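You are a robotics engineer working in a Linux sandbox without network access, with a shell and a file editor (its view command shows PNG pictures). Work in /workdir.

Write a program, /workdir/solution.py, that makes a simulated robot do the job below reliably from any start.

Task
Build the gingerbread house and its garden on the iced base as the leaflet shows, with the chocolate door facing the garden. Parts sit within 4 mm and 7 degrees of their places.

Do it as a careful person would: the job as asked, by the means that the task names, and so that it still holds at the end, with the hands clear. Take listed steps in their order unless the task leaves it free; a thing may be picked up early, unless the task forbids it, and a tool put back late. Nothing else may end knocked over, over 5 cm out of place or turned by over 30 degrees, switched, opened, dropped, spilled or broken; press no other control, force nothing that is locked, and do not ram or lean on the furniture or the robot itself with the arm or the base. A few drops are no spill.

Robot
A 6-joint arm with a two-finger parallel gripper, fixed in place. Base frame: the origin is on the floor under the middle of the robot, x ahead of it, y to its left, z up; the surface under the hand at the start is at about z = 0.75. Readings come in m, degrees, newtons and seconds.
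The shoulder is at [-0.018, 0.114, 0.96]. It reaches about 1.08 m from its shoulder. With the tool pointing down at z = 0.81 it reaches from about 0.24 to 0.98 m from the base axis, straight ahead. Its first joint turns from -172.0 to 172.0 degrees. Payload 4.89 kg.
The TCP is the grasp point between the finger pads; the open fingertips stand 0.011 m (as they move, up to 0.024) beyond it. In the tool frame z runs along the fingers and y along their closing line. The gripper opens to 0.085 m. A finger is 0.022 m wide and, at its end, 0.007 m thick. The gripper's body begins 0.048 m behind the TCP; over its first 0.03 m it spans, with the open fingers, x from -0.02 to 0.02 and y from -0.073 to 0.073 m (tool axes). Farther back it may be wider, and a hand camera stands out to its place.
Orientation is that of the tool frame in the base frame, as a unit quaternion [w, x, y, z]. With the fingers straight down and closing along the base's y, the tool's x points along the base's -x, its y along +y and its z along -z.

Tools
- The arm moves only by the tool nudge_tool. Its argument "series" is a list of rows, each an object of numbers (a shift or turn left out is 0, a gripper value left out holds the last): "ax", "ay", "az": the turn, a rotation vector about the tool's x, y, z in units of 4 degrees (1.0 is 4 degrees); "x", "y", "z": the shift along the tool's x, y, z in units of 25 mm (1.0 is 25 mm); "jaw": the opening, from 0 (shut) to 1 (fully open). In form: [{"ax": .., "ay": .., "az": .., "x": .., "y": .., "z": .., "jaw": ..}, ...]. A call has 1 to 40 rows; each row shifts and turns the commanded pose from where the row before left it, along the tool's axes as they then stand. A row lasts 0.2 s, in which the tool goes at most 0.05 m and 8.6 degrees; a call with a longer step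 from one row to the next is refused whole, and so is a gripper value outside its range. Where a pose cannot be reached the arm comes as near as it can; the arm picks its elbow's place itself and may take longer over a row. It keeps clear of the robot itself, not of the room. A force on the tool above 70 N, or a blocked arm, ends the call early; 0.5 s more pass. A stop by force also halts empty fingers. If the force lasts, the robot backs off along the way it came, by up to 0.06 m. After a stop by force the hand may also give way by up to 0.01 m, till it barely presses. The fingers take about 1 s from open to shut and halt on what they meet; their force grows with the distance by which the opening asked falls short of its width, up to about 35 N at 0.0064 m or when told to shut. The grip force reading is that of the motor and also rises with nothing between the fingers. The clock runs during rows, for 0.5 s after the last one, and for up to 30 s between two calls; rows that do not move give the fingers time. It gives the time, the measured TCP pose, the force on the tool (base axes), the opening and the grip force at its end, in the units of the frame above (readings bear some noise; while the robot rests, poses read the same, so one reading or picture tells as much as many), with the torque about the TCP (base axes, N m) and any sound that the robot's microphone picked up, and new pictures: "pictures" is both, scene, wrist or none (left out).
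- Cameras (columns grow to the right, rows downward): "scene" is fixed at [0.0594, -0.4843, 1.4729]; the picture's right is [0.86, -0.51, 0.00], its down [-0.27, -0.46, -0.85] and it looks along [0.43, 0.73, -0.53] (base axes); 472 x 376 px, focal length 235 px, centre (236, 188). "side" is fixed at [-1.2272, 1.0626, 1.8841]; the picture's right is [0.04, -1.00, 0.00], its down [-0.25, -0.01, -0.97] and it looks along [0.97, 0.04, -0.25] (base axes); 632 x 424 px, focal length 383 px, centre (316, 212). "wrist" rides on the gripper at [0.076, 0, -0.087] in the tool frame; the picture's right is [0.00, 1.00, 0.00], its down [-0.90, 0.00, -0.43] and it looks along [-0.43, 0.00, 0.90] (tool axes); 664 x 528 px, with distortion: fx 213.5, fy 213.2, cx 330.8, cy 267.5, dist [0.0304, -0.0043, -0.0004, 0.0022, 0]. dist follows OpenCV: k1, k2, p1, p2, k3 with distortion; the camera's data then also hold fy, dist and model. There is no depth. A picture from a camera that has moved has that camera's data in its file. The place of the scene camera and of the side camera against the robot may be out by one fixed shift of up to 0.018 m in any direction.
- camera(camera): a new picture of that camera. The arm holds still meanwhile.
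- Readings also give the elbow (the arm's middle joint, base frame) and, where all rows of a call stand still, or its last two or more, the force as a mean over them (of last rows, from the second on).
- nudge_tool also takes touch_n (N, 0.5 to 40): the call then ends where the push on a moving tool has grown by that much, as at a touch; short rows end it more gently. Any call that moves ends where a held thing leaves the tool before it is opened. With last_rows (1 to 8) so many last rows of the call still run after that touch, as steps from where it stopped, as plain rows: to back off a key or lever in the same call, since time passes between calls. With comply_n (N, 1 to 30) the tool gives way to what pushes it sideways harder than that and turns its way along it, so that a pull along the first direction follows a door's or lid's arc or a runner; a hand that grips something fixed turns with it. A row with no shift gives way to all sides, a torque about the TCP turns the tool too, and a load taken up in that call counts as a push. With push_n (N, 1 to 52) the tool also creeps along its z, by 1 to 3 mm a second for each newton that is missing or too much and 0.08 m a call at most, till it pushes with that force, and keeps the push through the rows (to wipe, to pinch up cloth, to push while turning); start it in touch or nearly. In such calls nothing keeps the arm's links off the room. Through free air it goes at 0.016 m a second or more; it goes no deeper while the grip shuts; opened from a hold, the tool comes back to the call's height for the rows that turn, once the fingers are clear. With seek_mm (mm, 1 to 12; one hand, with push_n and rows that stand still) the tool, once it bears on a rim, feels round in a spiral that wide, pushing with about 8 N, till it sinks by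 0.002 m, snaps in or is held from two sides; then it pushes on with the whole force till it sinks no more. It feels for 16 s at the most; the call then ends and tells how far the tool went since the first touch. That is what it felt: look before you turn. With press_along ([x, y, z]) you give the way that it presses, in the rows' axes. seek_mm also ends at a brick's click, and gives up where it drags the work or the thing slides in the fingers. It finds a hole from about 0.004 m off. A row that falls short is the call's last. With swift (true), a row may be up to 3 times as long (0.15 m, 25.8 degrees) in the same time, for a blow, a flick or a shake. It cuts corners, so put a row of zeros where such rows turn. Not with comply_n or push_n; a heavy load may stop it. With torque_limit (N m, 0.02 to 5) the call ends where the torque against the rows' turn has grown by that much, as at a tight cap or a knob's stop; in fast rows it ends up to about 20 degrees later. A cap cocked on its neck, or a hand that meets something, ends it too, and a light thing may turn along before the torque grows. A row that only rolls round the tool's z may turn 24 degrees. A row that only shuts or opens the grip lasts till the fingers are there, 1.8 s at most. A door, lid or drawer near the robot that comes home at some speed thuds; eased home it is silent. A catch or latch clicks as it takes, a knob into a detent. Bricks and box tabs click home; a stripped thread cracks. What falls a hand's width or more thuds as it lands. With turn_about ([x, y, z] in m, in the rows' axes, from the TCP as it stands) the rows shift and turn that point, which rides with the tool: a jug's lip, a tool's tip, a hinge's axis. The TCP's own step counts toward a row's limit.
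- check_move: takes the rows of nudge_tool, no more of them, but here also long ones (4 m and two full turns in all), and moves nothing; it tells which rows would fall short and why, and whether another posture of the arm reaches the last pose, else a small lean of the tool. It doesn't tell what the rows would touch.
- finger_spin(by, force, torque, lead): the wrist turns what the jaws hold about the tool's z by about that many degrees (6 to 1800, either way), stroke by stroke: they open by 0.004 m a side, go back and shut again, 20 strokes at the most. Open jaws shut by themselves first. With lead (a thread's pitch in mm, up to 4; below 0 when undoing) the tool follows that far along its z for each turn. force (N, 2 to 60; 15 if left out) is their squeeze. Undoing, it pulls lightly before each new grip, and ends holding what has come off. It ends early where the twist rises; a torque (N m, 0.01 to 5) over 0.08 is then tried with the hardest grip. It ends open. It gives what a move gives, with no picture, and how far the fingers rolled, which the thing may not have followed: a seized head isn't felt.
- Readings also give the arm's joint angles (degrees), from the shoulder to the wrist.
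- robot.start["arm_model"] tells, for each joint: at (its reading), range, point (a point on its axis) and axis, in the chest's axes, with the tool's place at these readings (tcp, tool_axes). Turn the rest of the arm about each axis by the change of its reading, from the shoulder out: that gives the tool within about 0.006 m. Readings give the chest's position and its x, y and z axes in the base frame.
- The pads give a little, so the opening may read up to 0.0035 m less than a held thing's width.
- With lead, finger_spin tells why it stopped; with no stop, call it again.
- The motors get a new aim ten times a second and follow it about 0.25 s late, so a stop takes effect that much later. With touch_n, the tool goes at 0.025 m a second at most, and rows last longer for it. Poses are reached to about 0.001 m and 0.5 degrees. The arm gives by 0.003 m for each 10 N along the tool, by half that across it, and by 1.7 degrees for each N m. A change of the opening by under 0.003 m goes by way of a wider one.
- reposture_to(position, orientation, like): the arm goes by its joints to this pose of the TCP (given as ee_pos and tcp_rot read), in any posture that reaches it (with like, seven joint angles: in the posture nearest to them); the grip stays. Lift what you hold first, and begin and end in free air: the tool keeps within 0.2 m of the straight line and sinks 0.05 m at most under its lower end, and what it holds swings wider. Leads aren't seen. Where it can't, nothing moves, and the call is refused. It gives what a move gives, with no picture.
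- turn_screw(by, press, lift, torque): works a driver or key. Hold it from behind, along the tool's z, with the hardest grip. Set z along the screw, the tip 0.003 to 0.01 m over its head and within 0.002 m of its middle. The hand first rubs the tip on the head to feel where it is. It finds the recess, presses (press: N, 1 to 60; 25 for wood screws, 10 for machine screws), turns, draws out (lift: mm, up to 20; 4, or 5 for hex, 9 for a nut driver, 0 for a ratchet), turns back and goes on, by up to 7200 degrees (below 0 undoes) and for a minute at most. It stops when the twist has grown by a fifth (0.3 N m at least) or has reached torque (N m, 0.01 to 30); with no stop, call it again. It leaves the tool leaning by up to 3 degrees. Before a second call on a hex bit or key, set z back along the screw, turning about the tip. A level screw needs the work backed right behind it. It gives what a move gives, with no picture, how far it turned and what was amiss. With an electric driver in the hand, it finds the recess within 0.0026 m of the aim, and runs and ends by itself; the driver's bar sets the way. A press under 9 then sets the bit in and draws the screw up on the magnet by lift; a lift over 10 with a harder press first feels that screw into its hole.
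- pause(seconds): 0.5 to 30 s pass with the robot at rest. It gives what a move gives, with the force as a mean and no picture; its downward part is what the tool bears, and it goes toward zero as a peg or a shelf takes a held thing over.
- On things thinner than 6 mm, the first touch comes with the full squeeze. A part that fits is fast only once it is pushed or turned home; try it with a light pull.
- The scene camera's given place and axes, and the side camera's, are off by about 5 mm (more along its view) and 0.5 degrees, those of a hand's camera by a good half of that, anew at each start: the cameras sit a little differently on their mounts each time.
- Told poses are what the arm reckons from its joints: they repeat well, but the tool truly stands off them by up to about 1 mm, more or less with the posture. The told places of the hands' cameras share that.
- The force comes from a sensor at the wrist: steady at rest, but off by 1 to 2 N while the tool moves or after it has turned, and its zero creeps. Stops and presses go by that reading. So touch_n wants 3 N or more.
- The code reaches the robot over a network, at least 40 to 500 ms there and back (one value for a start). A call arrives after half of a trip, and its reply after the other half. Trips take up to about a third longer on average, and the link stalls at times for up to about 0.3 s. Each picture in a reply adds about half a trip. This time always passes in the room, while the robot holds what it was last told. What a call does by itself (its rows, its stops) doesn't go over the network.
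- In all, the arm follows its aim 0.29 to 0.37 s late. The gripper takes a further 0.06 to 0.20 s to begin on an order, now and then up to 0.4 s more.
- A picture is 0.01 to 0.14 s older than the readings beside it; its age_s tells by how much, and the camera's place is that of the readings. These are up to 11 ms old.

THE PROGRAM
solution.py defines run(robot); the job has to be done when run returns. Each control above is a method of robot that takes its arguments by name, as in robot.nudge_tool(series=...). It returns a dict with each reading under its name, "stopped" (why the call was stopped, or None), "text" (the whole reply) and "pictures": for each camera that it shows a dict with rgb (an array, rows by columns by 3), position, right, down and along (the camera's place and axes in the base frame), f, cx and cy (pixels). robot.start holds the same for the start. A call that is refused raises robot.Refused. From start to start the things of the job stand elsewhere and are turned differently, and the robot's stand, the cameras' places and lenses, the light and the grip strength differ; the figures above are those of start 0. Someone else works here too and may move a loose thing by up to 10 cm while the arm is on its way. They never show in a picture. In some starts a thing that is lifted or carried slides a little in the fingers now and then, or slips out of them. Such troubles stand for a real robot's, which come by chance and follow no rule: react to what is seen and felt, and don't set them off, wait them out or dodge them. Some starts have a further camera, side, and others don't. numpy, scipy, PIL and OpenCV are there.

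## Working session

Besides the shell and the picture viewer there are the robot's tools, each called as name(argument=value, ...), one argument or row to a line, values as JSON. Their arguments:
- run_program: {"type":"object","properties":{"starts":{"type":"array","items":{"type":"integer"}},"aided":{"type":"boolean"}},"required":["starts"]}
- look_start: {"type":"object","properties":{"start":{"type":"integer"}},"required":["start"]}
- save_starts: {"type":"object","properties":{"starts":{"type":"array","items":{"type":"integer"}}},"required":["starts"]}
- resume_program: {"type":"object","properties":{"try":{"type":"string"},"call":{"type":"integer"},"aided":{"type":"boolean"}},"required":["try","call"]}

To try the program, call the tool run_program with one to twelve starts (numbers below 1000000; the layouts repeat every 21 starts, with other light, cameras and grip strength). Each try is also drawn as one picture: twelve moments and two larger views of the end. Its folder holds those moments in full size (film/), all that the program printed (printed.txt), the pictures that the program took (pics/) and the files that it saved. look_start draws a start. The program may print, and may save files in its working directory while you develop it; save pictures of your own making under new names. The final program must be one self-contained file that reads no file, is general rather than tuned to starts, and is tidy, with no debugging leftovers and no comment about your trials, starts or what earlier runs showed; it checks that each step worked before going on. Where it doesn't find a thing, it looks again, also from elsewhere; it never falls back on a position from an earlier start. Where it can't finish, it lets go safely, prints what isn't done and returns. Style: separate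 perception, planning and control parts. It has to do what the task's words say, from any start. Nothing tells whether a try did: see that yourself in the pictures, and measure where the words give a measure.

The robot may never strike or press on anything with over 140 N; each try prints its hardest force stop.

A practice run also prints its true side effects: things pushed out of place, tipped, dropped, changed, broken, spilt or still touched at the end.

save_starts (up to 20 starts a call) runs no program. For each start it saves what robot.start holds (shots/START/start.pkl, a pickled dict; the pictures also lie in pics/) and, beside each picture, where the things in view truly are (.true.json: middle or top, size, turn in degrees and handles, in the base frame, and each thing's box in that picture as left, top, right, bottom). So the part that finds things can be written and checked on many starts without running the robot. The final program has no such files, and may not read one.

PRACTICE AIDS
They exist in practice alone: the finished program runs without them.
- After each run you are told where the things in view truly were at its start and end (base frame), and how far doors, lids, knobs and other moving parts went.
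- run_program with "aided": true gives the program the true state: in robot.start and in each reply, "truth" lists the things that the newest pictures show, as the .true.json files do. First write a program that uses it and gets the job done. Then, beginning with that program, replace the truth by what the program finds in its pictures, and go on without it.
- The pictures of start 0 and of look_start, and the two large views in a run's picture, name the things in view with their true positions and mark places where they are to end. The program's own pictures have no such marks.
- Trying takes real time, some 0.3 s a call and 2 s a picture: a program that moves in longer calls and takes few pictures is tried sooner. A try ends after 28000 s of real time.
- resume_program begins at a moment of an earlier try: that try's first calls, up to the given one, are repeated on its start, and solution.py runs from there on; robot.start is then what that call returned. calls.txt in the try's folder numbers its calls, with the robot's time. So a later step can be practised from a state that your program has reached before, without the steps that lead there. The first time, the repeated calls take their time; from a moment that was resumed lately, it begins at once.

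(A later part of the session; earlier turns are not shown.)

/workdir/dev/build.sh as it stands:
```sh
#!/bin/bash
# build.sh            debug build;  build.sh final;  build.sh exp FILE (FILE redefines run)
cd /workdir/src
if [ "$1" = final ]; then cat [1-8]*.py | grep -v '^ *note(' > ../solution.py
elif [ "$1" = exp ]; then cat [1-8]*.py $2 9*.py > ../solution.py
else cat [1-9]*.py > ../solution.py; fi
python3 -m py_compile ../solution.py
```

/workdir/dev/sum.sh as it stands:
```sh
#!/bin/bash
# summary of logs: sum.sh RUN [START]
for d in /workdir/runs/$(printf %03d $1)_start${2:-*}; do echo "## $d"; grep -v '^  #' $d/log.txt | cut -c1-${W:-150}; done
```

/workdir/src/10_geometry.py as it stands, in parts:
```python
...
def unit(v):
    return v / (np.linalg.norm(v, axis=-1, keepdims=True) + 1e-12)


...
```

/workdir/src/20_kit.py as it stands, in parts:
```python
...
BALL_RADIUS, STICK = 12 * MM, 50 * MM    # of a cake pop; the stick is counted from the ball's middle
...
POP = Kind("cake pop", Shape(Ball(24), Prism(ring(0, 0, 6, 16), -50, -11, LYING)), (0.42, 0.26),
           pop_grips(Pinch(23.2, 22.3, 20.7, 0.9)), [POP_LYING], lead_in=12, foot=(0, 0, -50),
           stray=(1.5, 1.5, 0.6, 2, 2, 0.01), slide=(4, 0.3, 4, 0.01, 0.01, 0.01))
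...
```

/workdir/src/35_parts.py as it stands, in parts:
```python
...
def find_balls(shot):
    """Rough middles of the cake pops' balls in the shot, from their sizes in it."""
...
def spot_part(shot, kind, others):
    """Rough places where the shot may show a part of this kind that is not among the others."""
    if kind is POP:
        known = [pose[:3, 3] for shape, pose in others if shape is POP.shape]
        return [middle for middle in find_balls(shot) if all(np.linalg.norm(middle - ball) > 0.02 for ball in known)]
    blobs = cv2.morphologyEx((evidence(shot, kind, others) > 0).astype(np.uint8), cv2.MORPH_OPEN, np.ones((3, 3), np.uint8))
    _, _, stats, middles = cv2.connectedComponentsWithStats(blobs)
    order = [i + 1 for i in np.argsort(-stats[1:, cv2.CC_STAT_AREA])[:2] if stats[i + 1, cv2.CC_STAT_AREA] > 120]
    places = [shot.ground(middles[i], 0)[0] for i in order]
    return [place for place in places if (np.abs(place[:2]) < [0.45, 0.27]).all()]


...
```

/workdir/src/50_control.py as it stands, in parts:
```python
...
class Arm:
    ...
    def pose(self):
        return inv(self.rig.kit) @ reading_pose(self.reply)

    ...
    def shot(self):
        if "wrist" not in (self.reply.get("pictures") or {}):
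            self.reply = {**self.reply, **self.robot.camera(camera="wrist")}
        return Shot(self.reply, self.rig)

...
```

```bash
cd /workdir && W=170 dev/sum.sh 23 | grep -v -e follow -e align -e register -e seated | head -90
```

```text
## /workdir/runs/023_start101
spot 0.609
spot 0.918
spot 0.924
calibrate [675.60 258.00 776.23   0.00   0.00 -45.11] [-0.69  0.19 -4.82  0.08 -0.07  0.23] [ 1.10  1.12  1.21] 0.998
search cake pop [283.89 -44.88  25.71] [280.14 -49.74  34.00  -0.30   0.17   0.00] 0.861
search cake pop [171.07 -44.76  -9.90] [171.23 -46.46  -6.02 -77.44 -49.85 -92.95] 0.96
===== wall
fit wall [-180.00   55.45  -18.00    0.00    0.00   90.01] [ 0.45  0.00  0.00  0.00 -0.00  0.01] 0.944 grip 0 0.02 0.111 None
trouble: it slipped out of the fingers
search wall [-132.97   44.48    0.00] [-166.89   52.95  -15.36  -52.64   52.44  -78.60] 0.906
TROUBLE there is no room to grip it
real time 130.087 cpu 64.46 3.13.15 (main, Aug  5 2026, 12:25:43) [GCC 15.3.0]
## /workdir/runs/023_start102
spot 0.902
spot 0.913
calibrate [463.59 258.52 775.71   0.00   0.00 -44.96] [-2.74  0.90  0.76  0.32  0.03 -0.22] [ 0.98  1.00  1.04] 0.998
search cake pop [151.19 124.27 -19.74] [154.06 109.40  -6.02  -3.19 -79.55  -3.83] 0.937
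search cake pop [150.88 125.90 -20.81] [153.99 109.46  -6.02  -3.02 -79.56  -3.63] 0.936
===== wall
fit wall [-179.90   55.55  -18.00   -0.00   -0.00   90.08] [ 0.55 -0.10  0.00 -0.00 -0.00  0.08] 0.951 grip 0 0.02 0.111 None
   inspect [-0.39 -0.17  0.55 -0.11 -0.13  0.38] 0.732 0.927
===== wall
fit wall [-225.27   55.49  -18.00   -0.00   -0.00   90.08] [ 0.49  0.27  0.00 -0.00 -0.00  0.08] 0.927 grip 0 0.015 6.611 None
   inspect [ 0.02 -0.41  0.70  0.03 -0.21  0.16] 0.826 0.941
===== gable
door 1.0037591
fit gable [-275.13   55.62  -18.00    0.00    0.00  -89.95] [-0.62 -0.13  0.00 -0.00  0.00  0.05] 0.934 grip 1 0.02 0.111 None
trouble: it slipped out of the fingers
search gable [-213.94   44.43    0.00] [-256.08   50.04   -3.10   68.06   71.59   70.91] 0.872
fit gable [-256.44   50.63   -2.73   67.86   71.17   71.38] [ 0.60  0.37 -0.34 -0.48  0.08  0.24] 0.922 grip 46 0.024 14.717 [ 150.00 -140.00  -18.00    0.00    0.00   45
trouble: the fingers did not get hold of it
fit gable [-256.54   48.40   -2.56   67.57   72.04   72.22] [-2.22  0.16 -0.21  0.18  1.10  0.17] 0.854 grip 39 0.024 15.28 [ 150.00 -140.00  -18.00    0.00    0.00   45.
trouble: the fingers did not get hold of it
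fit gable [-257.06   49.48   -2.88   67.21   71.87   72.20] [ 1.11 -0.32 -0.45 -0.31 -0.03 -0.20] 0.907 grip 46 0.024 20.732 [ 150.00 -140.00  -18.00    0.00    0.00   45
trouble: the fingers did not get hold of it
fit gable [-257.00   48.93   -2.83   67.20   72.21   72.56] [-0.55  0.05  0.03  0.13  0.42  0.15] 0.83 grip 39 0.024 21.268 [ 150.00 -140.00  -18.00    0.00    0.00   45.
trouble: the fingers did not get hold of it
fit gable [-257.41   49.98   -2.77   67.44   71.40   71.97] [ 1.08  0.06 -0.33 -0.24 -0.90 -0.06] 0.891 grip 46 0.024 26.737 [ 150.00 -140.00  -18.00    0.00    0.00   45
trouble: the fingers did not get hold of it
fit gable [-257.60   49.34   -2.73   67.43   71.82   72.26] [-0.63  0.04 -0.23  0.19  0.43  0.09] 0.866 grip 39 0.024 27.273 [ 150.00 -140.00  -18.00    0.00    0.00   45
trouble: the fingers did not get hold of it
fit gable [-258.01   49.85   -2.72   67.09   71.96   72.42] [ 0.54  0.01 -0.38 -0.14  0.26 -0.14] 0.9 grip 46 0.024 32.732 [ 150.00 -140.00  -18.00    0.00    0.00   45.0
trouble: the fingers did not get hold of it
fit gable [-258.26   50.11   -2.49   67.39   71.99   72.41] [ 0.27  0.23 -0.23  0.19 -0.06  0.17] 0.826 grip 39 0.024 33.265 [ 150.00 -140.00  -18.00    0.00    0.00   45
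trouble: the fingers did not get hold of it
fit gable [-258.84   51.50   -2.83   67.17   71.80   72.27] [ 1.42 -0.34 -0.48 -0.21 -0.15 -0.19] 0.923 grip 46 0.024 38.734 [ 150.00 -140.00  -18.00    0.00    0.00   45
trouble: the fingers did not get hold of it
fit gable [-258.69   51.18   -2.52   67.16   72.28   72.75] [-0.33  0.31  0.14  0.19  0.59  0.20] 0.814 grip 39 0.024 39.268 [ 150.00 -140.00  -18.00    0.00    0.00   45
trouble: the fingers did not get hold of it
fit gable [-259.06   51.74   -2.86   66.93   72.29   72.69] [ 0.58 -0.35 -0.33 -0.12  0.03 -0.18] 0.89 grip 46 0.024 44.739 [ 150.00 -140.00  -18.00    0.00    0.00   45.
trouble: the fingers did not get hold of it
fit gable [-259.46   49.75   -2.73   66.65   73.09   73.56] [-1.95  0.14 -0.55  0.14  1.07  0.22] 0.795 grip 39 0.024 45.261 [ 150.00 -140.00  -18.00    0.00    0.00   45
trouble: the fingers did not get hold of it
fit gable [-259.93   49.99   -2.78   66.21   73.23   73.71] [ 0.29 -0.05 -0.44 -0.19  0.28 -0.21] 0.834 grip 46 0.024 50.751 [ 150.00 -140.00  -18.00    0.00    0.00   45
trouble: the fingers did not get hold of it
TROUBLE it would not go into its place
real time 1158.276 cpu 73.668 3.13.15 (main, Aug  5 2026, 12:25:43) [GCC 15.3.0]
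## /workdir/runs/023_start103
spot 0.907
spot 0.928
calibrate [533.55 258.04 775.37   0.00   0.00 -45.01] [ 3.10 -0.87  5.61 -0.23 -0.05  0.29] [ 1.11  1.07  1.07] 0.998
search cake pop [144.94 -83.20  -2.52] [144.54 -82.03  -6.02   9.68 -79.18  11.62] 0.966
search cake pop [ 156.97 -156.63   -9.05] [ 157.07 -156.05   -6.02  -25.96  -76.55  -31.16] 0.958
===== wall
fit wall [-179.72   55.84  -18.00   -0.00   -0.00   89.98] [ 0.84 -0.28  0.00 -0.00 -0.00 -0.02] 0.924 grip 0 0.02 0.111 None
   inspect [ 0.15  0.06  0.60 -0.03 -0.18 -0.31] 0.604 0.883
===== wall
fit wall [-224.93   55.74  -18.00   -0.00   -0.00   89.97] [ 0.74 -0.07  0.00 -0.00 -0.00 -0.03] 0.958 grip 0 0.015 6.611 None
   inspect [-0.22  0.40  0.56  0.10 -0.09 -0.43] 0.708 0.878
===== gable
door 1.0696863
fit gable [-274.82   55.28  -18.00    0.00    0.00  -90.03] [-0.28  0.18  0.00 -0.00  0.00 -0.03] 0.888 grip 1 0.02 0.111 None
   inspect [-0.35  0.12  0.19  0.21 -0.26  0.02] 0.612 0.907
===== gable
fit gable [-325.05   55.66  -18.00    0.00   -0.00   89.92] [ 0.66  0.05  0.00  0.00 -0.00 -0.08] 0.936 grip 0 0.02 0.111 None
   inspect [ 0.54  0.61 -0.14  0.11 -0.05  0.05] 0.732 0.915
===== roof panel
fit roof panel [-194.93 -109.87  -18.00    0.00    0.00   -0.01] [ 0.07  0.13  0.00  0.00  0.00 -0.01] 1.0 grip 2 0.034 0.111 None
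   inspect [ 0.43 -0.43 -0.70  0.01  0.02  0.10] 0.926 0.984
===== roof panel
fit roof panel [-319.47 -121.60  -18.00    0.00   -0.00    0.11] [  0.53 -11.60   0.00   0.00  -0.00   0.11] 0.492 grip 2 0.034 0.111 None
trouble: it is not where it was
search roof panel [-317.81  -63.61    0.00] [-317.80  -31.62  -49.84   -1.51  -28.84  177.42] 0.517
TROUBLE there is no room to grip it
real time 340.87 cpu 46.054 3.13.15 (main, Aug  5 2026, 12:25:43) [GCC 15.3.0]
```

```bash
cd /workdir && W=170 dev/sum.sh 24 100 | head -90
```

```text
## /workdir/runs/024_start100
spot 0.9
spot 0.911
calibrate [603.46 328.78 775.97   0.00   0.00 -44.89] [ 3.76 -1.62 -0.31  0.17 -0.10  0.04] [ 1.01  0.95  0.96] 0.992
search cake pop [163.48 -66.58 -16.70] [165.22 -70.67  -6.02  93.17 -33.99 111.82] 0.975
search cake pop [ 112.64 -156.22   -9.92] [ 114.22 -155.35   -4.77  -58.32  -58.59  -75.32] 0.913
===== wall
fit wall [-179.50   55.96  -18.00    0.00   -0.00   89.84] [ 0.96 -0.50  0.00 -0.00 -0.00 -0.16] 0.86 grip 0 0.02 0.111 None
   follow 0.94 [-0.02  0.00 -0.00 -0.00  0.05  0.00] 0.94 0.068
DROPPED at 15 of 18
trouble: dropped
search wall [ 36.32  35.37   0.00] [  0.99  43.87   4.00  69.33  69.21  69.21] 0.901
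fit wall [  0.72  45.10   4.00  69.41  69.09  69.09] [ 1.23  0.00 -0.28  0.00 -0.16  0.00] 0.9 grip 129 0.085 13.11 [ -66.50 -140.00   44.50    0.00   90.00    0.00]
   follow 0.3 [-7.05 -0.00  5.71  0.01  5.00 -0.01] 0.63 9.755
   follow 0.09 [-6.30  0.00 -4.29  0.00 -3.21  0.00] 0.72 12.61
   align 9 [-0.02  0.12 -0.21] 0.471
fit wall [ -64.65 -134.28   44.50    0.48   90.00   -0.48] [ 0.00  5.72  1.85  0.61  0.00  0.00] 0.766 grip 58 0.02 13.889 [ -30.00 -140.00  -18.00    0.00    0.00    0.0
fit wall [ -64.57 -131.51   44.50    0.69   90.00   -0.69] [ 0.00  2.77  0.05  0.27 -0.00  0.00] 0.766 grip 58 0.02 13.896 [ -30.00 -140.00  -18.00    0.00    0.00    0.0
trouble: the fingers did not get hold of it
fit wall [ -63.04 -123.35   44.50    1.28   89.99   -1.28] [-0.00  8.18  1.40  0.76  0.00 -0.00] 0.263 grip 59 0.02 14.101 [ -30.00 -140.00  -18.00    0.00    0.00    0.0
trouble: it is not where it was
search wall [ -29.90 -117.80    0.00] [ -65.84 -108.80    4.00  -69.06   69.62  -69.62] 0.899
fit wall [ -65.76 -107.48    4.00  -69.04   69.66  -69.66] [-1.32 -0.00  0.07 -0.00  0.05  0.00] 0.945 grip 85 0.085 13.106 [   6.50 -140.00   44.50   -0.00  -90.00   -0.
trouble: the fingers did not get hold of it
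fit wall [ -66.09 -107.40    4.00  -69.07   69.62  -69.62] [-0.08  0.00 -0.33  0.00 -0.06 -0.00] 0.847 grip 107 0.085 13.105 [   6.50 -140.00   44.50   -0.00  -90.00   -0
   follow 0.51 [-0.41 -0.00  0.52 -0.00 -0.12  0.00] 0.48 0.722
trouble: it slipped out of the fingers
search wall [ -30.08 -117.11    0.00] [ -66.60 -108.27    4.00  -69.27   69.30  -69.30] 0.92
fit wall [ -66.92 -108.33    4.00  -69.45   69.02  -69.02] [ 0.07 -0.00 -0.32 -0.00 -0.38  0.00] 0.954 grip 67 0.085 13.111 [ -66.50 -140.00   44.50    0.00   90.00    0.
   follow 0.59 [-2.01 -0.00  7.67 -0.00 -3.29  0.00] 0.65 9.34
   follow 0.67 [-2.13 -0.00  7.87 -0.00 -3.22  0.00] 0.7 9.539
   align 1 [ 0.04 -0.12  0.48] 0.221
fit wall [ -64.26 -139.22   44.50   -1.25   89.99    1.25] [ 0.00  0.78  2.24 -1.60 -0.00  0.00] 0.254 grip 59 0.02 14.111 [ -30.00 -140.00  -18.00    0.00    0.00    0.0
trouble: it is not where it was
search wall [-65.54 -75.42   0.00] [-58.02 -64.47  65.79 129.04   7.45 -24.03] 0.325
search wall [198.92 -49.72   0.00] [ 219.94  -18.94   51.16  -23.98 -120.49   52.52] 0.252
search wall [ 251.28   73.05    0.00] [ 221.94   96.77   31.98   92.82   71.06   91.38] 0.258
search wall [ 169.66  153.43    0.00] [ 130.32  129.47   59.52   88.78   53.77   86.73] 0.279
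search wall [ 20.86 -84.82   0.00] [ 35.76 -52.31  17.03 -42.05 -78.86  53.17] 0.285
search wall [-221.45  -16.08    0.00] [-202.34  -28.48  107.13   51.24 -149.32   42.71] 0.292
trouble: the arm was stopped on its way
search wall [-197.15  113.84    0.00] [-126.64   81.75  -16.09   54.25  -60.27  -79.18] 0.798
FAILED there is no room to grip it
real time 793.708 cpu 190.818 3.13.15 (main, Aug  5 2026, 12:25:43) [GCC 15.3.0]
```

```bash
cd /workdir && python3 - <<'E'
p='src/35_parts.py'; s=open(p).read()
s=s.replace("""        known = [pose[:3, 3] for shape, pose in others if shape is POP.shape]
        return [middle for middle in find_balls(shot) if all(np.linalg.norm(middle - ball) > 0.02 for ball in known)]""",
"""        known = [pose[:3, 3] - shot.eye for shape, pose in others if shape is POP.shape]
        return [middle for middle in find_balls(shot)
                if all(np.linalg.norm(np.cross(ball, unit(middle - shot.eye))) > BALL_RADIUS for ball in known)]""")
open(p,'w').write(s)
E
dev/build.sh
```

```text
(no output)
```

run_program(
  starts=[106,107,108,109,110,111],
  aided=true,
)

```text
start 106: the program ran to its end; ended at 799 s after 341 calls; force stops 0; side effects: house wall1 broken; house wall1 is still touched; picture: runs/025_start106/film.png
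truly, at the start (base frame, m): gingerbread wall middle [0.552, 0.53, 0.794], turned -135.0 degrees; door gable middle [0.483, 0.599, 0.808], turned -135.0 degrees; roof panel middle [0.424, 0.424, 0.772], turned 135.0 degrees; biscuit tree middle [0.806, 0.276, 0.799], turned -135.0 degrees; biscuit fence middle [0.873, 0.209, 0.78], turned -135.0 degrees; cake pop middle [0.558, 0.193, 0.766], turned -113.0 degrees; gingerbread wall middle [0.52, 0.562, 0.794], turned -135.0 degrees; plain gable middle [0.449, 0.633, 0.808], turned -135.0 degrees; roof panel middle [0.336, 0.513, 0.772], turned 135.0 degrees; biscuit tree middle [0.838, 0.244, 0.799], turned -135.0 degrees; biscuit fence middle [0.905, 0.177, 0.78], turned -135.0 degrees; cake pop middle [0.8, 0.317, 0.766], turned 134.0 degrees; candy stick middle [0.725, 0.095, 0.77], turned 45.0 degrees; grey pastry board middle [0.626, 0.35, 0.761], turned -45.0 degrees; iced base middle [0.64, 0.364, 0.767], turned -45.0 degrees
truly, at the end (base frame, m): gingerbread wall middle [0.698, 0.362, 0.801], turned -135.0 degrees; door gable middle [0.483, 0.599, 0.808], turned -135.0 degrees; roof panel middle [0.424, 0.424, 0.772], turned 135.0 degrees; biscuit tree middle [0.806, 0.276, 0.799], turned -135.0 degrees; biscuit fence middle [0.873, 0.209, 0.78], turned -135.0 degrees; cake pop middle [0.558, 0.193, 0.766], turned -113.0 degrees; gingerbread wall middle [0.506, 0.27, 0.891], turned -44.0 degrees; plain gable middle [0.449, 0.633, 0.808], turned -135.0 degrees; roof panel middle [0.336, 0.513, 0.772], turned 135.0 degrees; biscuit tree middle [0.838, 0.244, 0.799], turned -135.0 degrees; biscuit fence middle [0.905, 0.177, 0.78], turned -135.0 degrees; cake pop middle [0.8, 0.317, 0.766], turned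 134.0 degrees; candy stick middle [0.725, 0.095, 0.77], turned 45.0 degrees; grey pastry board middle [0.626, 0.35, 0.761], turned -45.0 degrees; iced base middle [0.64, 0.364, 0.767], turned -45.0 degrees
Not done: it would not go into its place

start 107: the program ran to its end; ended at 587 s after 215 calls; force stops 0; side effects: none; picture: runs/025_start107/film.png
truly, at the start (base frame, m): gingerbread wall middle [0.445, 0.424, 0.794], turned -135.0 degrees; door gable middle [0.377, 0.492, 0.808], turned -135.0 degrees; roof panel middle [0.318, 0.318, 0.772], turned 135.0 degrees; biscuit tree middle [0.7, 0.17, 0.799], turned -135.0 degrees; biscuit fence middle [0.767, 0.103, 0.78], turned -135.0 degrees; cake pop middle [0.636, 0.109, 0.766], turned 72.0 degrees; gingerbread wall middle [0.414, 0.456, 0.794], turned -135.0 degrees; plain gable middle [0.343, 0.527, 0.808], turned -135.0 degrees; roof panel middle [0.23, 0.407, 0.772], turned 135.0 degrees; biscuit tree middle [0.732, 0.138, 0.799], turned -135.0 degrees; biscuit fence middle [0.799, 0.071, 0.78], turned -135.0 degrees; cake pop middle [0.696, 0.025, 0.791], turned 135.0 degrees; candy stick middle [0.619, -0.011, 0.77], turned 45.0 degrees; iced base middle [0.534, 0.258, 0.767], turned -45.0 degrees; grey pastry board middle [0.52, 0.244, 0.761], turned -45.0 degrees; gingerbread leaflet middle [0.727, 0.504, 0.883], turned -44.0 degrees
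truly, at the end (base frame, m): gingerbread wall middle [0.592, 0.256, 0.801], turned -135.0 degrees; door gable middle [0.531, 0.255, 0.826], turned -45.0 degrees; roof panel middle [0.594, 0.254, 0.859], turned 135.0 degrees; biscuit tree middle [0.438, 0.283, 0.806], turned 135.0 degrees; biscuit fence middle [0.767, 0.103, 0.78], turned -135.0 degrees; cake pop middle [0.462, 0.27, 0.784], turned 134.0 degrees; gingerbread wall middle [0.532, 0.317, 0.801], turned -135.0 degrees; plain gable middle [0.592, 0.317, 0.826], turned 135.0 degrees; roof panel middle [0.529, 0.319, 0.859], turned 135.0 degrees; biscuit tree middle [0.559, 0.162, 0.806], turned -45.0 degrees; biscuit fence middle [0.799, 0.071, 0.78], turned -135.0 degrees; cake pop middle [0.696, 0.025, 0.791], turned 135.0 degrees; candy stick middle [0.561, 0.286, 0.884], turned -45.0 degrees; iced base middle [0.534, 0.258, 0.767], turned -45.0 degrees; grey pastry board middle [0.52, 0.244, 0.761], turned -45.0 degrees; gingerbread leaflet middle [0.727, 0.504, 0.883], turned -44.0 degrees
Not done: there is no room to grip it

start 108: the program ran to its end; ended at 685 s after 243 calls; force stops 0; side effects: none; picture: runs/025_start108/film.png
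truly, at the start (base frame, m): gingerbread wall middle [0.481, 0.53, 0.794], turned -135.0 degrees; door gable middle [0.413, 0.599, 0.808], turned -135.0 degrees; roof panel middle [0.354, 0.424, 0.772], turned 135.0 degrees; biscuit tree middle [0.735, 0.276, 0.799], turned -135.0 degrees; biscuit fence middle [0.803, 0.209, 0.78], turned -135.0 degrees; cake pop middle [0.806, 0.336, 0.763], turned -21.0 degrees; gingerbread wall middle [0.449, 0.562, 0.794], turned -135.0 degrees; plain gable middle [0.378, 0.633, 0.808], turned -135.0 degrees; roof panel middle [0.265, 0.513, 0.772], turned 135.0 degrees; biscuit tree middle [0.767, 0.244, 0.799], turned -135.0 degrees; biscuit fence middle [0.834, 0.177, 0.78], turned -135.0 degrees; cake pop middle [0.732, 0.131, 0.791], turned 135.0 degrees; candy stick middle [0.654, 0.095, 0.77], turned 45.0 degrees
truly, at the end (base frame, m): gingerbread wall middle [0.628, 0.362, 0.801], turned -135.0 degrees; door gable middle [0.413, 0.599, 0.808], turned -135.0 degrees; roof panel middle [0.354, 0.424, 0.772], turned 135.0 degrees; biscuit tree middle [0.735, 0.276, 0.799], turned -135.0 degrees; biscuit fence middle [0.803, 0.209, 0.78], turned -135.0 degrees; cake pop middle [0.807, 0.336, 0.763], turned -22.0 degrees; gingerbread wall middle [0.479, 0.36, 0.78], turned -2.0 degrees; plain gable middle [0.378, 0.633, 0.808], turned -135.0 degrees; roof panel middle [0.265, 0.513, 0.772], turned 135.0 degrees; biscuit tree middle [0.767, 0.244, 0.799], turned -135.0 degrees; biscuit fence middle [0.834, 0.177, 0.78], turned -135.0 degrees; cake pop middle [0.732, 0.131, 0.791], turned 135.0 degrees; candy stick middle [0.654, 0.095, 0.77], turned 45.0 degrees; grey pastry board middle [0.555, 0.35, 0.761], turned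 -45.0 degrees; iced base middle [0.569, 0.364, 0.767], turned -45.0 degrees; gingerbread leaflet middle [0.739, 0.625, 0.883], turned -39.0 degrees
Not done: it would not go into its place

start 109: the program ran to its end; ended at 505 s after 207 calls; force stops 0; side effects: none; picture: runs/025_start109/film.png
truly, at the start (base frame, m): gingerbread wall middle [0.481, 0.53, 0.794], turned -135.0 degrees; door gable middle [0.413, 0.599, 0.808], turned -135.0 degrees; roof panel middle [0.354, 0.424, 0.772], turned 135.0 degrees; biscuit tree middle [0.735, 0.276, 0.799], turned -135.0 degrees; gingerbread wall middle [0.449, 0.562, 0.794], turned -135.0 degrees; plain gable middle [0.378, 0.633, 0.808], turned -135.0 degrees; roof panel middle [0.265, 0.513, 0.772], turned 135.0 degrees; biscuit fence middle [0.834, 0.177, 0.78], turned -135.0 degrees; cake pop middle [0.428, 0.239, 0.761], turned -81.0 degrees; candy stick middle [0.654, 0.095, 0.77], turned 45.0 degrees; iced base middle [0.569, 0.364, 0.767], turned -45.0 degrees; grey pastry board middle [0.555, 0.35, 0.761], turned -45.0 degrees
truly, at the end (base frame, m): gingerbread wall middle [0.628, 0.362, 0.801], turned -135.0 degrees; door gable middle [0.566, 0.361, 0.826], turned -45.0 degrees; roof panel middle [0.63, 0.359, 0.859], turned 135.0 degrees; biscuit tree middle [0.473, 0.39, 0.806], turned 134.0 degrees; biscuit fence middle [0.803, 0.209, 0.78], turned -135.0 degrees; cake pop middle [0.512, 0.359, 0.802], turned 154.0 degrees; gingerbread wall middle [0.567, 0.423, 0.801], turned -135.0 degrees; plain gable middle [0.629, 0.423, 0.826], turned 135.0 degrees; roof panel middle [0.565, 0.425, 0.859], turned 135.0 degrees; biscuit tree middle [0.595, 0.268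, 0.806], turned -46.0 degrees; biscuit fence middle [0.834, 0.177, 0.78], turned -135.0 degrees; cake pop middle [0.428, 0.239, 0.761], turned -81.0 degrees; candy stick middle [0.597, 0.392, 0.884], turned 135.0 degrees; grey pastry board middle [0.555, 0.35, 0.761], turned -45.0 degrees; iced base middle [0.569, 0.364, 0.767], turned -45.0 degrees; gingerbread leaflet middle [0.747, 0.573, 0.883], turned -42.0 degrees
Not done: there is no room to grip it

start 110: the program ran to its end; ended at 395 s after 153 calls; force stops 0; side effects: none; picture: runs/025_start110/film.png
truly, at the start (base frame, m): gingerbread wall middle [0.481, 0.53, 0.794], turned -135.0 degrees; door gable middle [0.413, 0.599, 0.808], turned -135.0 degrees; roof panel middle [0.354, 0.424, 0.772], turned 135.0 degrees; biscuit tree middle [0.735, 0.276, 0.799], turned -135.0 degrees; cake pop middle [0.676, 0.265, 0.766], turned 129.0 degrees; gingerbread wall middle [0.449, 0.562, 0.794], turned -135.0 degrees; plain gable middle [0.378, 0.633, 0.808], turned -135.0 degrees; roof panel middle [0.265, 0.513, 0.772], turned 135.0 degrees; biscuit tree middle [0.767, 0.244, 0.799], turned -135.0 degrees; biscuit fence middle [0.834, 0.177, 0.78], turned -135.0 degrees; cake pop middle [0.533, 0.161, 0.766], turned -94.0 degrees; candy stick middle [0.654, 0.095, 0.77], turned 45.0 degrees; grey pastry board middle [0.555, 0.35, 0.761], turned -45.0 degrees; iced base middle [0.569, 0.364, 0.767], turned -45.0 degrees
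truly, at the end (base frame, m): gingerbread wall middle [0.534, 0.49, 0.78], turned -136.0 degrees; door gable middle [0.413, 0.599, 0.808], turned -135.0 degrees; roof panel middle [0.354, 0.424, 0.772], turned 135.0 degrees; biscuit tree middle [0.735, 0.276, 0.799], turned -135.0 degrees; gingerbread wall middle [0.449, 0.562, 0.794], turned -135.0 degrees; plain gable middle [0.378, 0.633, 0.808], turned -135.0 degrees; roof panel middle [0.265, 0.513, 0.772], turned 135.0 degrees; iced base middle [0.569, 0.364, 0.767], turned -45.0 degrees; grey pastry board middle [0.555, 0.35, 0.761], turned -45.0 degrees; gingerbread leaflet middle [0.77, 0.589, 0.883], turned -54.0 degrees
Not done: it would not go into its place

start 111: the program ran to its end; ended at 1009 s after 468 calls; force stops 0; side effects: house pop1 broken; picture: runs/025_start111/film.png
truly, at the start (base frame, m): gingerbread wall middle [0.481, 0.46, 0.794], turned -135.0 degrees; door gable middle [0.413, 0.528, 0.808], turned -135.0 degrees; roof panel middle [0.354, 0.354, 0.772], turned 135.0 degrees; biscuit tree middle [0.735, 0.205, 0.799], turned -135.0 degrees; biscuit fence middle [0.803, 0.138, 0.78], turned -135.0 degrees; cake pop middle [0.583, 0.025, 0.766], turned -146.0 degrees; gingerbread wall middle [0.449, 0.491, 0.794], turned -135.0 degrees; plain gable middle [0.378, 0.562, 0.808], turned -135.0 degrees; roof panel middle [0.265, 0.442, 0.772], turned 135.0 degrees; biscuit tree middle [0.767, 0.173, 0.799], turned -135.0 degrees; biscuit fence middle [0.834, 0.106, 0.78], turned -135.0 degrees; cake pop middle [0.517, 0.111, 0.766], turned 98.0 degrees; candy stick middle [0.654, 0.025, 0.77], turned 45.0 degrees
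truly, at the end (base frame, m): gingerbread wall middle [0.628, 0.291, 0.801], turned -135.0 degrees; door gable middle [0.567, 0.29, 0.826], turned -45.0 degrees; roof panel middle [0.63, 0.289, 0.859], turned 135.0 degrees; biscuit tree middle [0.474, 0.319, 0.806], turned 135.0 degrees; biscuit fence middle [0.803, 0.138, 0.78], turned -135.0 degrees; cake pop middle [0.564, 0.249, 0.79], turned 123.0 degrees; gingerbread wall middle [0.567, 0.352, 0.801], turned -135.0 degrees; plain gable middle [0.628, 0.352, 0.826], turned 135.0 degrees; roof panel middle [0.565, 0.355, 0.859], turned 135.0 degrees; biscuit tree middle [0.594, 0.197, 0.806], turned -45.0 degrees; biscuit fence middle [0.834, 0.106, 0.78], turned -135.0 degrees; cake pop middle [0.5, 0.28, 0.795], turned 123.0 degrees; candy stick middle [0.598, 0.321, 0.884], turned -45.0 degrees; grey pastry board middle [0.555, 0.279, 0.761], turned -45.0 degrees; iced base middle [0.569, 0.293, 0.767], turned -45.0 degrees; gingerbread leaflet middle [0.761, 0.495, 0.883], turned -41.0 degrees
Not done: there is no room to grip it
```

```bash
cd /workdir && for s in 107 109 111; do W=190 dev/sum.sh 25 $s | awk '/===== candy/{f=1} f||/^##/||/trouble|TROUBLE/'; done | cut -c1-190 | head -150
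```

```text
## /workdir/runs/025_start107
===== candy stick
fit candy stick [ 251.29 -129.91   -6.30    0.04    0.04   89.95] [ 0.09 -1.29 -0.30  0.05 -0.00 -0.05] 0.745 grip 1 0.024 0.889 None
   follow 0.9 [-0.00  0.02 -0.24 -0.00  0.21  0.02] 0.91 0.323
   follow 0.9 [-0.04  0.03 -0.02 -0.00  0.08 -0.03] 0.88 0.056
   register [-0.06 -0.18 -0.36 -0.01  0.01 -0.01] 374
   align 4 [ 0.10 -0.03 -0.24] 0.172
   follow 0.9 [ 0.01  0.02 -0.39 -0.00  0.34  0.02] 0.87 0.521
   seated [-0.20 -0.13  1.06  0.29  0.21 -0.14] [-0.18 -0.10  1.16 -0.27 -0.10  0.96]
   inspect [ 0.60  0.48 -0.38  0.35 -0.00 -0.06] 0.855 0.843
===== tree
fit tree [180.03  54.24 -18.00   0.00  -0.00  90.57] [-0.76 -0.03  0.00 -0.00 -0.00  0.57] 0.692 grip 0 0.02 0.111 None
   follow 0.88 [-0.39 -0.00  0.51 -0.00  0.40  0.00] 0.88 0.581
   follow 0.69 [-0.68 -0.00  0.88  0.00  0.12 -0.00] 0.75 1.053
   register [ 0.12  0.19  0.17  0.05  0.01 -0.01] 126
   align 0 [-0.20  0.10  0.37] 0.24
   follow 0.81 [-0.30  0.00  0.31  0.00  0.17 -0.00] 0.81 0.358
   seated [-0.20  0.02  0.97 -0.00 -0.08 -0.03] [-0.20  0.01  0.98 -0.20  0.02  0.95]
   inspect [ 0.32  0.28  0.07 -0.25  0.04  0.05] 0.588 0.822
===== tree
fit tree [224.84  54.34 -18.00  -0.00  -0.00  90.30] [-0.66  0.16  0.00 -0.00 -0.00  0.30] 0.685 grip 0 0.02 0.111 None
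   follow 0.88 [-0.17  0.00  0.24 -0.00  0.13  0.00] 0.88 0.268
   follow 0.81 [-0.34  0.00  0.31  0.00 -0.26 -0.00] 0.81 0.74
   register [ 0.22  0.17 -0.03  0.03 -0.01 -0.06] 120
   align 2 [ 0.05  0.02 -0.07] 0.09
   follow 0.75 [-0.60  0.00  0.51 -0.00  0.26  0.00] 0.81 0.633
   seated [ 0.15  0.56  0.93  0.10 -0.19  0.30] [ 0.15  0.61  0.97  0.15  0.51  0.90]
   inspect [ 0.39  0.13  0.22 -0.10  0.19  0.16] 0.602 0.846
===== cake pop
fit cake pop [ 195.11  -25.30   -6.02 -101.76  -22.86 -122.14] [ 0.04 -0.10 -0.24 -0.10  0.00 -0.02] 0.952 grip 15 0.035 23.644 [ 221.31 -165.01   -6.02    0.00  -79.60    0.00]
trouble: the fingers did not get hold of it
fit cake pop [ 195.55  -25.24   -6.02 -101.44  -23.32 -121.75] [-0.08  0.13  0.42  0.57 -0.00  0.10] 0.942 grip 38 0.035 23.858 [ 221.31 -165.01   -6.02    0.00  -79.60    0.00]
trouble: the fingers did not get hold of it
fit cake pop [ 191.54  -19.33   -6.02  -98.83  -26.90 -118.62] [ 0.18 -7.07 -1.01  4.48 -0.00  0.82] 0.97 grip 15 0.035 29.649 [ 221.31 -165.01   -6.02    0.00  -79.60    0.00]
fit cake pop [ 191.65  -18.91   -6.02  -98.09  -27.88 -117.73] [-0.06 -0.30  0.30  1.26 -0.00  0.23] 0.942 grip 54 0.035 22.801 [ 226.80 -178.22   -6.02   31.15  -75.19   37.38]
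   follow 0.76 [-1.11  0.03  2.07 -0.00 -0.00  0.00] 0.82 2.345
   follow 0.62 [-1.97  0.08  2.86 -0.00 -0.00  0.00] 0.82 3.478
   align 1 [-0.28  0.07  0.13] 0.288
fit cake pop [ 226.88 -178.09   -6.02   31.65  -75.05   37.98] [ 0.03  0.03 -0.15  0.72  0.00  0.13] 0.866 grip 7 0.035 1.811 None
   follow 0.59 [-2.36  0.04  3.87 -0.00  0.00 -0.00] 0.94 4.531
   follow 0.56 [ 0.82 -0.12 -2.11  0.00 -0.00  0.00] 0.97 2.265
   register [-0.14 -0.07  0.12 -0.02 -0.02  0.05] 212
   align 4 [ 0.33  0.19  0.47] 0.383
   follow 0.32 [-1.78 -0.01 -2.56  0.00 -0.00  0.00] 0.94 3.114
   seated [-0.02  0.26 13.17  0.28  0.21  0.02] [-0.21  0.50 13.18 -0.21  0.50 13.18]
   follow 0.97 [ 0.01  0.01 -0.01 -0.00 -0.00 -0.00] 0.97 0.02
   register [-0.22  0.05 -0.04 -0.03 -0.01  0.06] 208
   align 2 [-0.30 -0.03 -0.47] 0.299
   follow 0.47 [-3.45  0.02 -3.16 -0.00 -0.00 -0.00] 0.41 4.684
   seated [-0.02 -0.80  0.27 -0.16  0.06  0.04] [-0.08 -0.94  0.27 -0.08 -0.94  0.27]
   inspect [ 0.14  0.44 -0.30  0.00  0.00 -0.00] 0.553 0.162
   inspect [ 1.04 -3.53 -1.84 -0.00  0.00  0.00] 4.116 0.241
search cake pop [-75.48 -21.87  -9.72] [-75.48 -21.87  -9.72 -29.93 -80.57 -32.99] 0.0
search cake pop [-131.97   75.00   29.26] [-126.55   76.92   31.15    0.00   -0.00  169.67] 0.0
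search cake pop [-99.69 -17.43  -8.38] [-99.91 -18.00  -8.35 -27.92 -76.58 -33.22] 1.0
TROUBLE there is no room to grip it
real time 938.635 cpu 73.363 3.13.15 (main, Aug  5 2026, 12:25:43) [GCC 15.3.0]
## /workdir/runs/025_start109
===== candy stick
fit candy stick [ 251.61 -128.42   -6.34    0.05    0.05   89.99] [ 1.58 -1.61 -0.34  0.07 -0.00 -0.01] 0.712 grip 1 0.024 0.889 None
   follow 0.79 [ 0.03 -0.01 -0.33  0.00  0.19  0.07] 0.8 0.406
   follow 0.86 [-0.00  0.03 -0.21 -0.00  0.28 -0.08] 0.84 0.319
   register [-0.17 -0.17 -0.24 -0.01  0.02 -0.01] 370
   align 10 [-0.01 -0.26  0.51] 0.273
   follow 0.86 [ 0.08  0.02 -0.37 -0.00  0.32 -0.00] 0.88 0.513
   seated [ 0.06 -0.10  1.31 -0.03 -0.01 -0.29] [ 0.16 -0.10  1.30 -0.04 -0.10  1.32]
   inspect [-0.01  0.52 -0.33  0.49 -0.00 -0.05] 0.615 0.864
===== tree
fit tree [179.76  55.88 -18.00  -0.00  -0.00  90.05] [ 0.88  0.24  0.00 -0.00 -0.00  0.05] 0.827 grip 0 0.02 0.111 None
   follow 0.88 [ 0.24  0.00 -0.26  0.00 -0.07 -0.00] 0.94 0.317
   follow 0.62 [ 0.37 -0.00 -0.59  0.00 -0.83 -0.00] 0.62 0.957
   register [ 0.52 -0.63  0.03  0.11  0.06 -0.05] 131
   align 4 [-0.04  0.36  0.37] 0.407
   follow 0.62 [-0.13 -0.00 -0.07  0.00 -0.39 -0.00] 0.62 0.606
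   seated [-0.44 -0.10  1.07 -0.05 -0.19 -0.21] [-0.44 -0.14  1.10 -0.44 -0.07  1.03]
   inspect [-0.11  0.07 -0.27 -0.08 -0.43 -0.15] 0.517 0.885
===== tree
fit tree [224.96  56.04 -18.00   0.00   0.00  90.78] [ 1.04  0.04  0.00  0.00 -0.00  0.78] 0.733 grip 0 0.02 0.111 None
   follow 0.94 [-0.27  0.00  0.38  0.00  0.26 -0.00] 0.94 0.423
   follow 0.69 [-0.12  0.00  0.08  0.00 -0.18 -0.00] 0.69 0.353
   register [ 0.22  0.78 -0.11  0.03 -0.03 -0.04] 124
   align 0 [-0.10 -0.02 -0.10] 0.116
   follow 0.88 [-0.18  0.00  0.26 -0.00 -0.24  0.00] 0.88 0.546
   seated [-0.13 -0.31  1.00 -0.11  0.16 -0.16] [-0.13 -0.34  0.97 -0.13 -0.29  1.02]
   inspect [ 0.16 -0.11  0.02  0.12 -0.11  0.18] 0.214 0.833
===== cake pop
fit cake pop [189.31 -92.13  -5.42  51.86 -90.34  43.06] [ 0.16 -1.64  0.77 -0.89  0.08  0.17] 0.848 grip 9 0.035 7.392 None
   follow 0.64 [-2.30 -0.03  3.83  0.00  0.00  0.00] 0.94 4.469
   follow 0.48 [ 1.43 -0.15 -0.49  0.00  0.00  0.00] 0.84 1.517
   follow 0.97 [ 0.37 -0.08 -0.60  0.00  0.00  0.00] 0.94 0.707
   register [ 0.14 -0.57 -0.02 -0.09  0.13  0.08] 205
   align 1 [ 0.21 -0.03  0.03] 0.217
   follow 0.22 [-9.20 -0.01 -8.39  0.00 -0.00  0.00] 0.85 12.451
   seated [ 0.14 -2.15 12.22 -0.10  0.22 -0.14] [-0.05 -2.23 12.22 -0.05 -2.23 12.22]
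   follow 0.79 [ 0.19 -0.01 -0.41 -0.00 -0.00  0.00] 0.85 0.458
   register [ 0.23 -0.62  0.21 -0.08  0.11  0.05] 187
   align 2 [-0.04  0.14 -0.30] 0.149
   follow 0.12 [ 1.11  0.02 -2.96 -0.00 -0.00 -0.00] 0.23 3.158
trouble: it is not seen in the fingers as it was
   follow 0.0 [ 4.24  0.04  2.04  0.00  0.00 -0.00] 0.0 4.703
trouble again: it is not seen in the fingers as it was
search cake pop [-222.98  124.56  -26.60] [-238.49  140.28  -33.77   -0.00   -0.00  -17.33] 0.0
search cake pop [-28.85 -35.17  47.42] [-35.41 -32.80  41.77   0.00  -0.00  52.56] 0.672
TROUBLE there is no room to grip it
real time 846.845 cpu 66.065 3.13.15 (main, Aug  5 2026, 12:25:43) [GCC 15.3.0]
## /workdir/runs/025_start111
===== candy stick
fit candy stick [ 250.95 -129.60   -6.22    0.04    0.04   90.02] [ 0.40 -0.95 -0.22  0.06  0.00  0.02] 0.838 grip 1 0.024 0.889 None
   follow 0.79 [-0.01  0.01 -0.03 -0.00  0.08  0.02] 0.79 0.054
   follow 0.86 [ 1.05  0.06 -0.49 -0.00 -0.11 -0.01] 0.87 1.152
   register [ 0.21 -0.10 -0.27  0.02 -0.00 -0.01] 365
   align 0 [-0.20  0.15 -0.06] 0.259
   follow 0.86 [ 0.04  0.01  0.00 -0.00  0.06 -0.00] 0.86 0.069
   seated [-0.15 -0.22  0.84 -0.00 -0.19 -0.04] [-0.11 -0.22  0.84 -0.14 -0.22  0.84]
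   inspect [-0.19  0.25 -0.29  0.43 -0.00 -0.03] 0.426 0.873
===== tree
fit tree [180.19  54.75 -18.00   0.00  -0.00  89.93] [-0.25 -0.19  0.00 -0.00 -0.00 -0.07] 0.705 grip 0 0.02 0.111 None
   follow 0.94 [-0.47  0.00  0.66  0.00  0.42 -0.00] 0.94 0.735
   follow 0.62 [ 0.03  0.00  0.13 -0.00 -0.43  0.00] 0.69 0.514
   register [-0.07 -0.08  0.22  0.11  0.04 -0.04] 132
   align 7 [ 0.32  0.14  0.40] 0.357
   follow 0.81 [ 0.65 -0.00 -0.91 -0.00 -0.63  0.00] 0.81 1.032
   seated [ 0.33  0.57  1.00  0.13  0.16  0.10] [ 0.33  0.59  0.97  0.33  0.55  1.03]
   inspect [ 0.19  0.15  0.04 -0.02 -0.04 -0.06] 0.232 0.769
===== tree
fit tree [224.98  54.28 -18.00   0.00  -0.00  90.16] [-0.72  0.02  0.00  0.00 -0.00  0.16] 0.679 grip 0 0.02 0.111 None
   follow 0.56 [-0.35  0.00  0.48  0.00  0.35 -0.00] 0.56 0.54
   follow 0.56 [-0.04 -0.00 -0.60 -0.00 -3.17  0.00] 0.5 3.933
   register [ 0.11  0.23  0.24  0.10 -0.05  0.02] 114
   align 1 [ 0.13 -0.27  0.07] 0.303
   follow 0.69 [-0.19 -0.00 -0.40 -0.00 -2.25  0.00] 0.62 2.934
   seated [-0.55  0.24  0.67  0.16 -0.03 -0.09] [-0.55  0.23  0.68 -0.55  0.26  0.67]
   inspect [ 0.06 -0.00 -0.10  0.13 -0.22  0.06] 0.171 0.84
===== cake pop
fit cake pop [ 102.44 -149.58   -6.02  -84.17  -43.67 -101.02] [ 0.04 -2.18 -0.20  1.84 -0.00  0.34] 0.963 grip 12 0.035 6.348 None
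trouble: the fingers did not get hold of it
fit cake pop [ 102.54 -150.56   -6.02  -83.61  -44.22 -100.35] [ 0.13  0.64 -0.73  0.88 -0.00  0.16] 0.814 grip 52 0.035 14.554 [ 133.22 -178.20   -6.02   90.21  -37.37  108.28]
   follow 0.87 [ 0.11 -0.02 -0.19  0.00 -0.00  0.00] 0.87 0.223
   follow 0.83 [-0.71  0.02  0.82 -0.00 -0.00 -0.00] 0.73 1.085
   align 0 [-0.26  0.06 -0.16] 0.264
fit cake pop [ 132.68 -178.21   -6.02   92.11  -35.22  110.55] [ 0.07  0.38 -0.37  3.09 -0.00  0.57] 0.753 grip 6 0.035 1.989 None
   follow 0.5 [-1.40 -0.09  2.19  0.00  0.00  0.00] 0.66 2.597
   follow 0.7 [ 0.19  0.05 -0.13 -0.00 -0.00 -0.00] 0.73 0.237
   register [ 0.24 -0.35  0.07  0.01 -0.06  0.00] 229
   align 1 [ 0.18  0.12 -0.49] 0.217
   follow 0.4 [-0.30  0.03 -0.96 -0.00 -0.00 -0.00] 0.73 1.011
   seated [ 0.28 -0.45  0.45  0.18 -0.07  0.25] [ 0.35 -0.29  0.45  0.35 -0.29  0.45]
   inspect [ 0.44 -0.50 -0.72  0.00  0.00 -0.00] 0.985 0.312
   inspect [-0.50 -4.28  0.23 -0.00 -0.00  0.00] 4.315 0.875
===== cake pop
```

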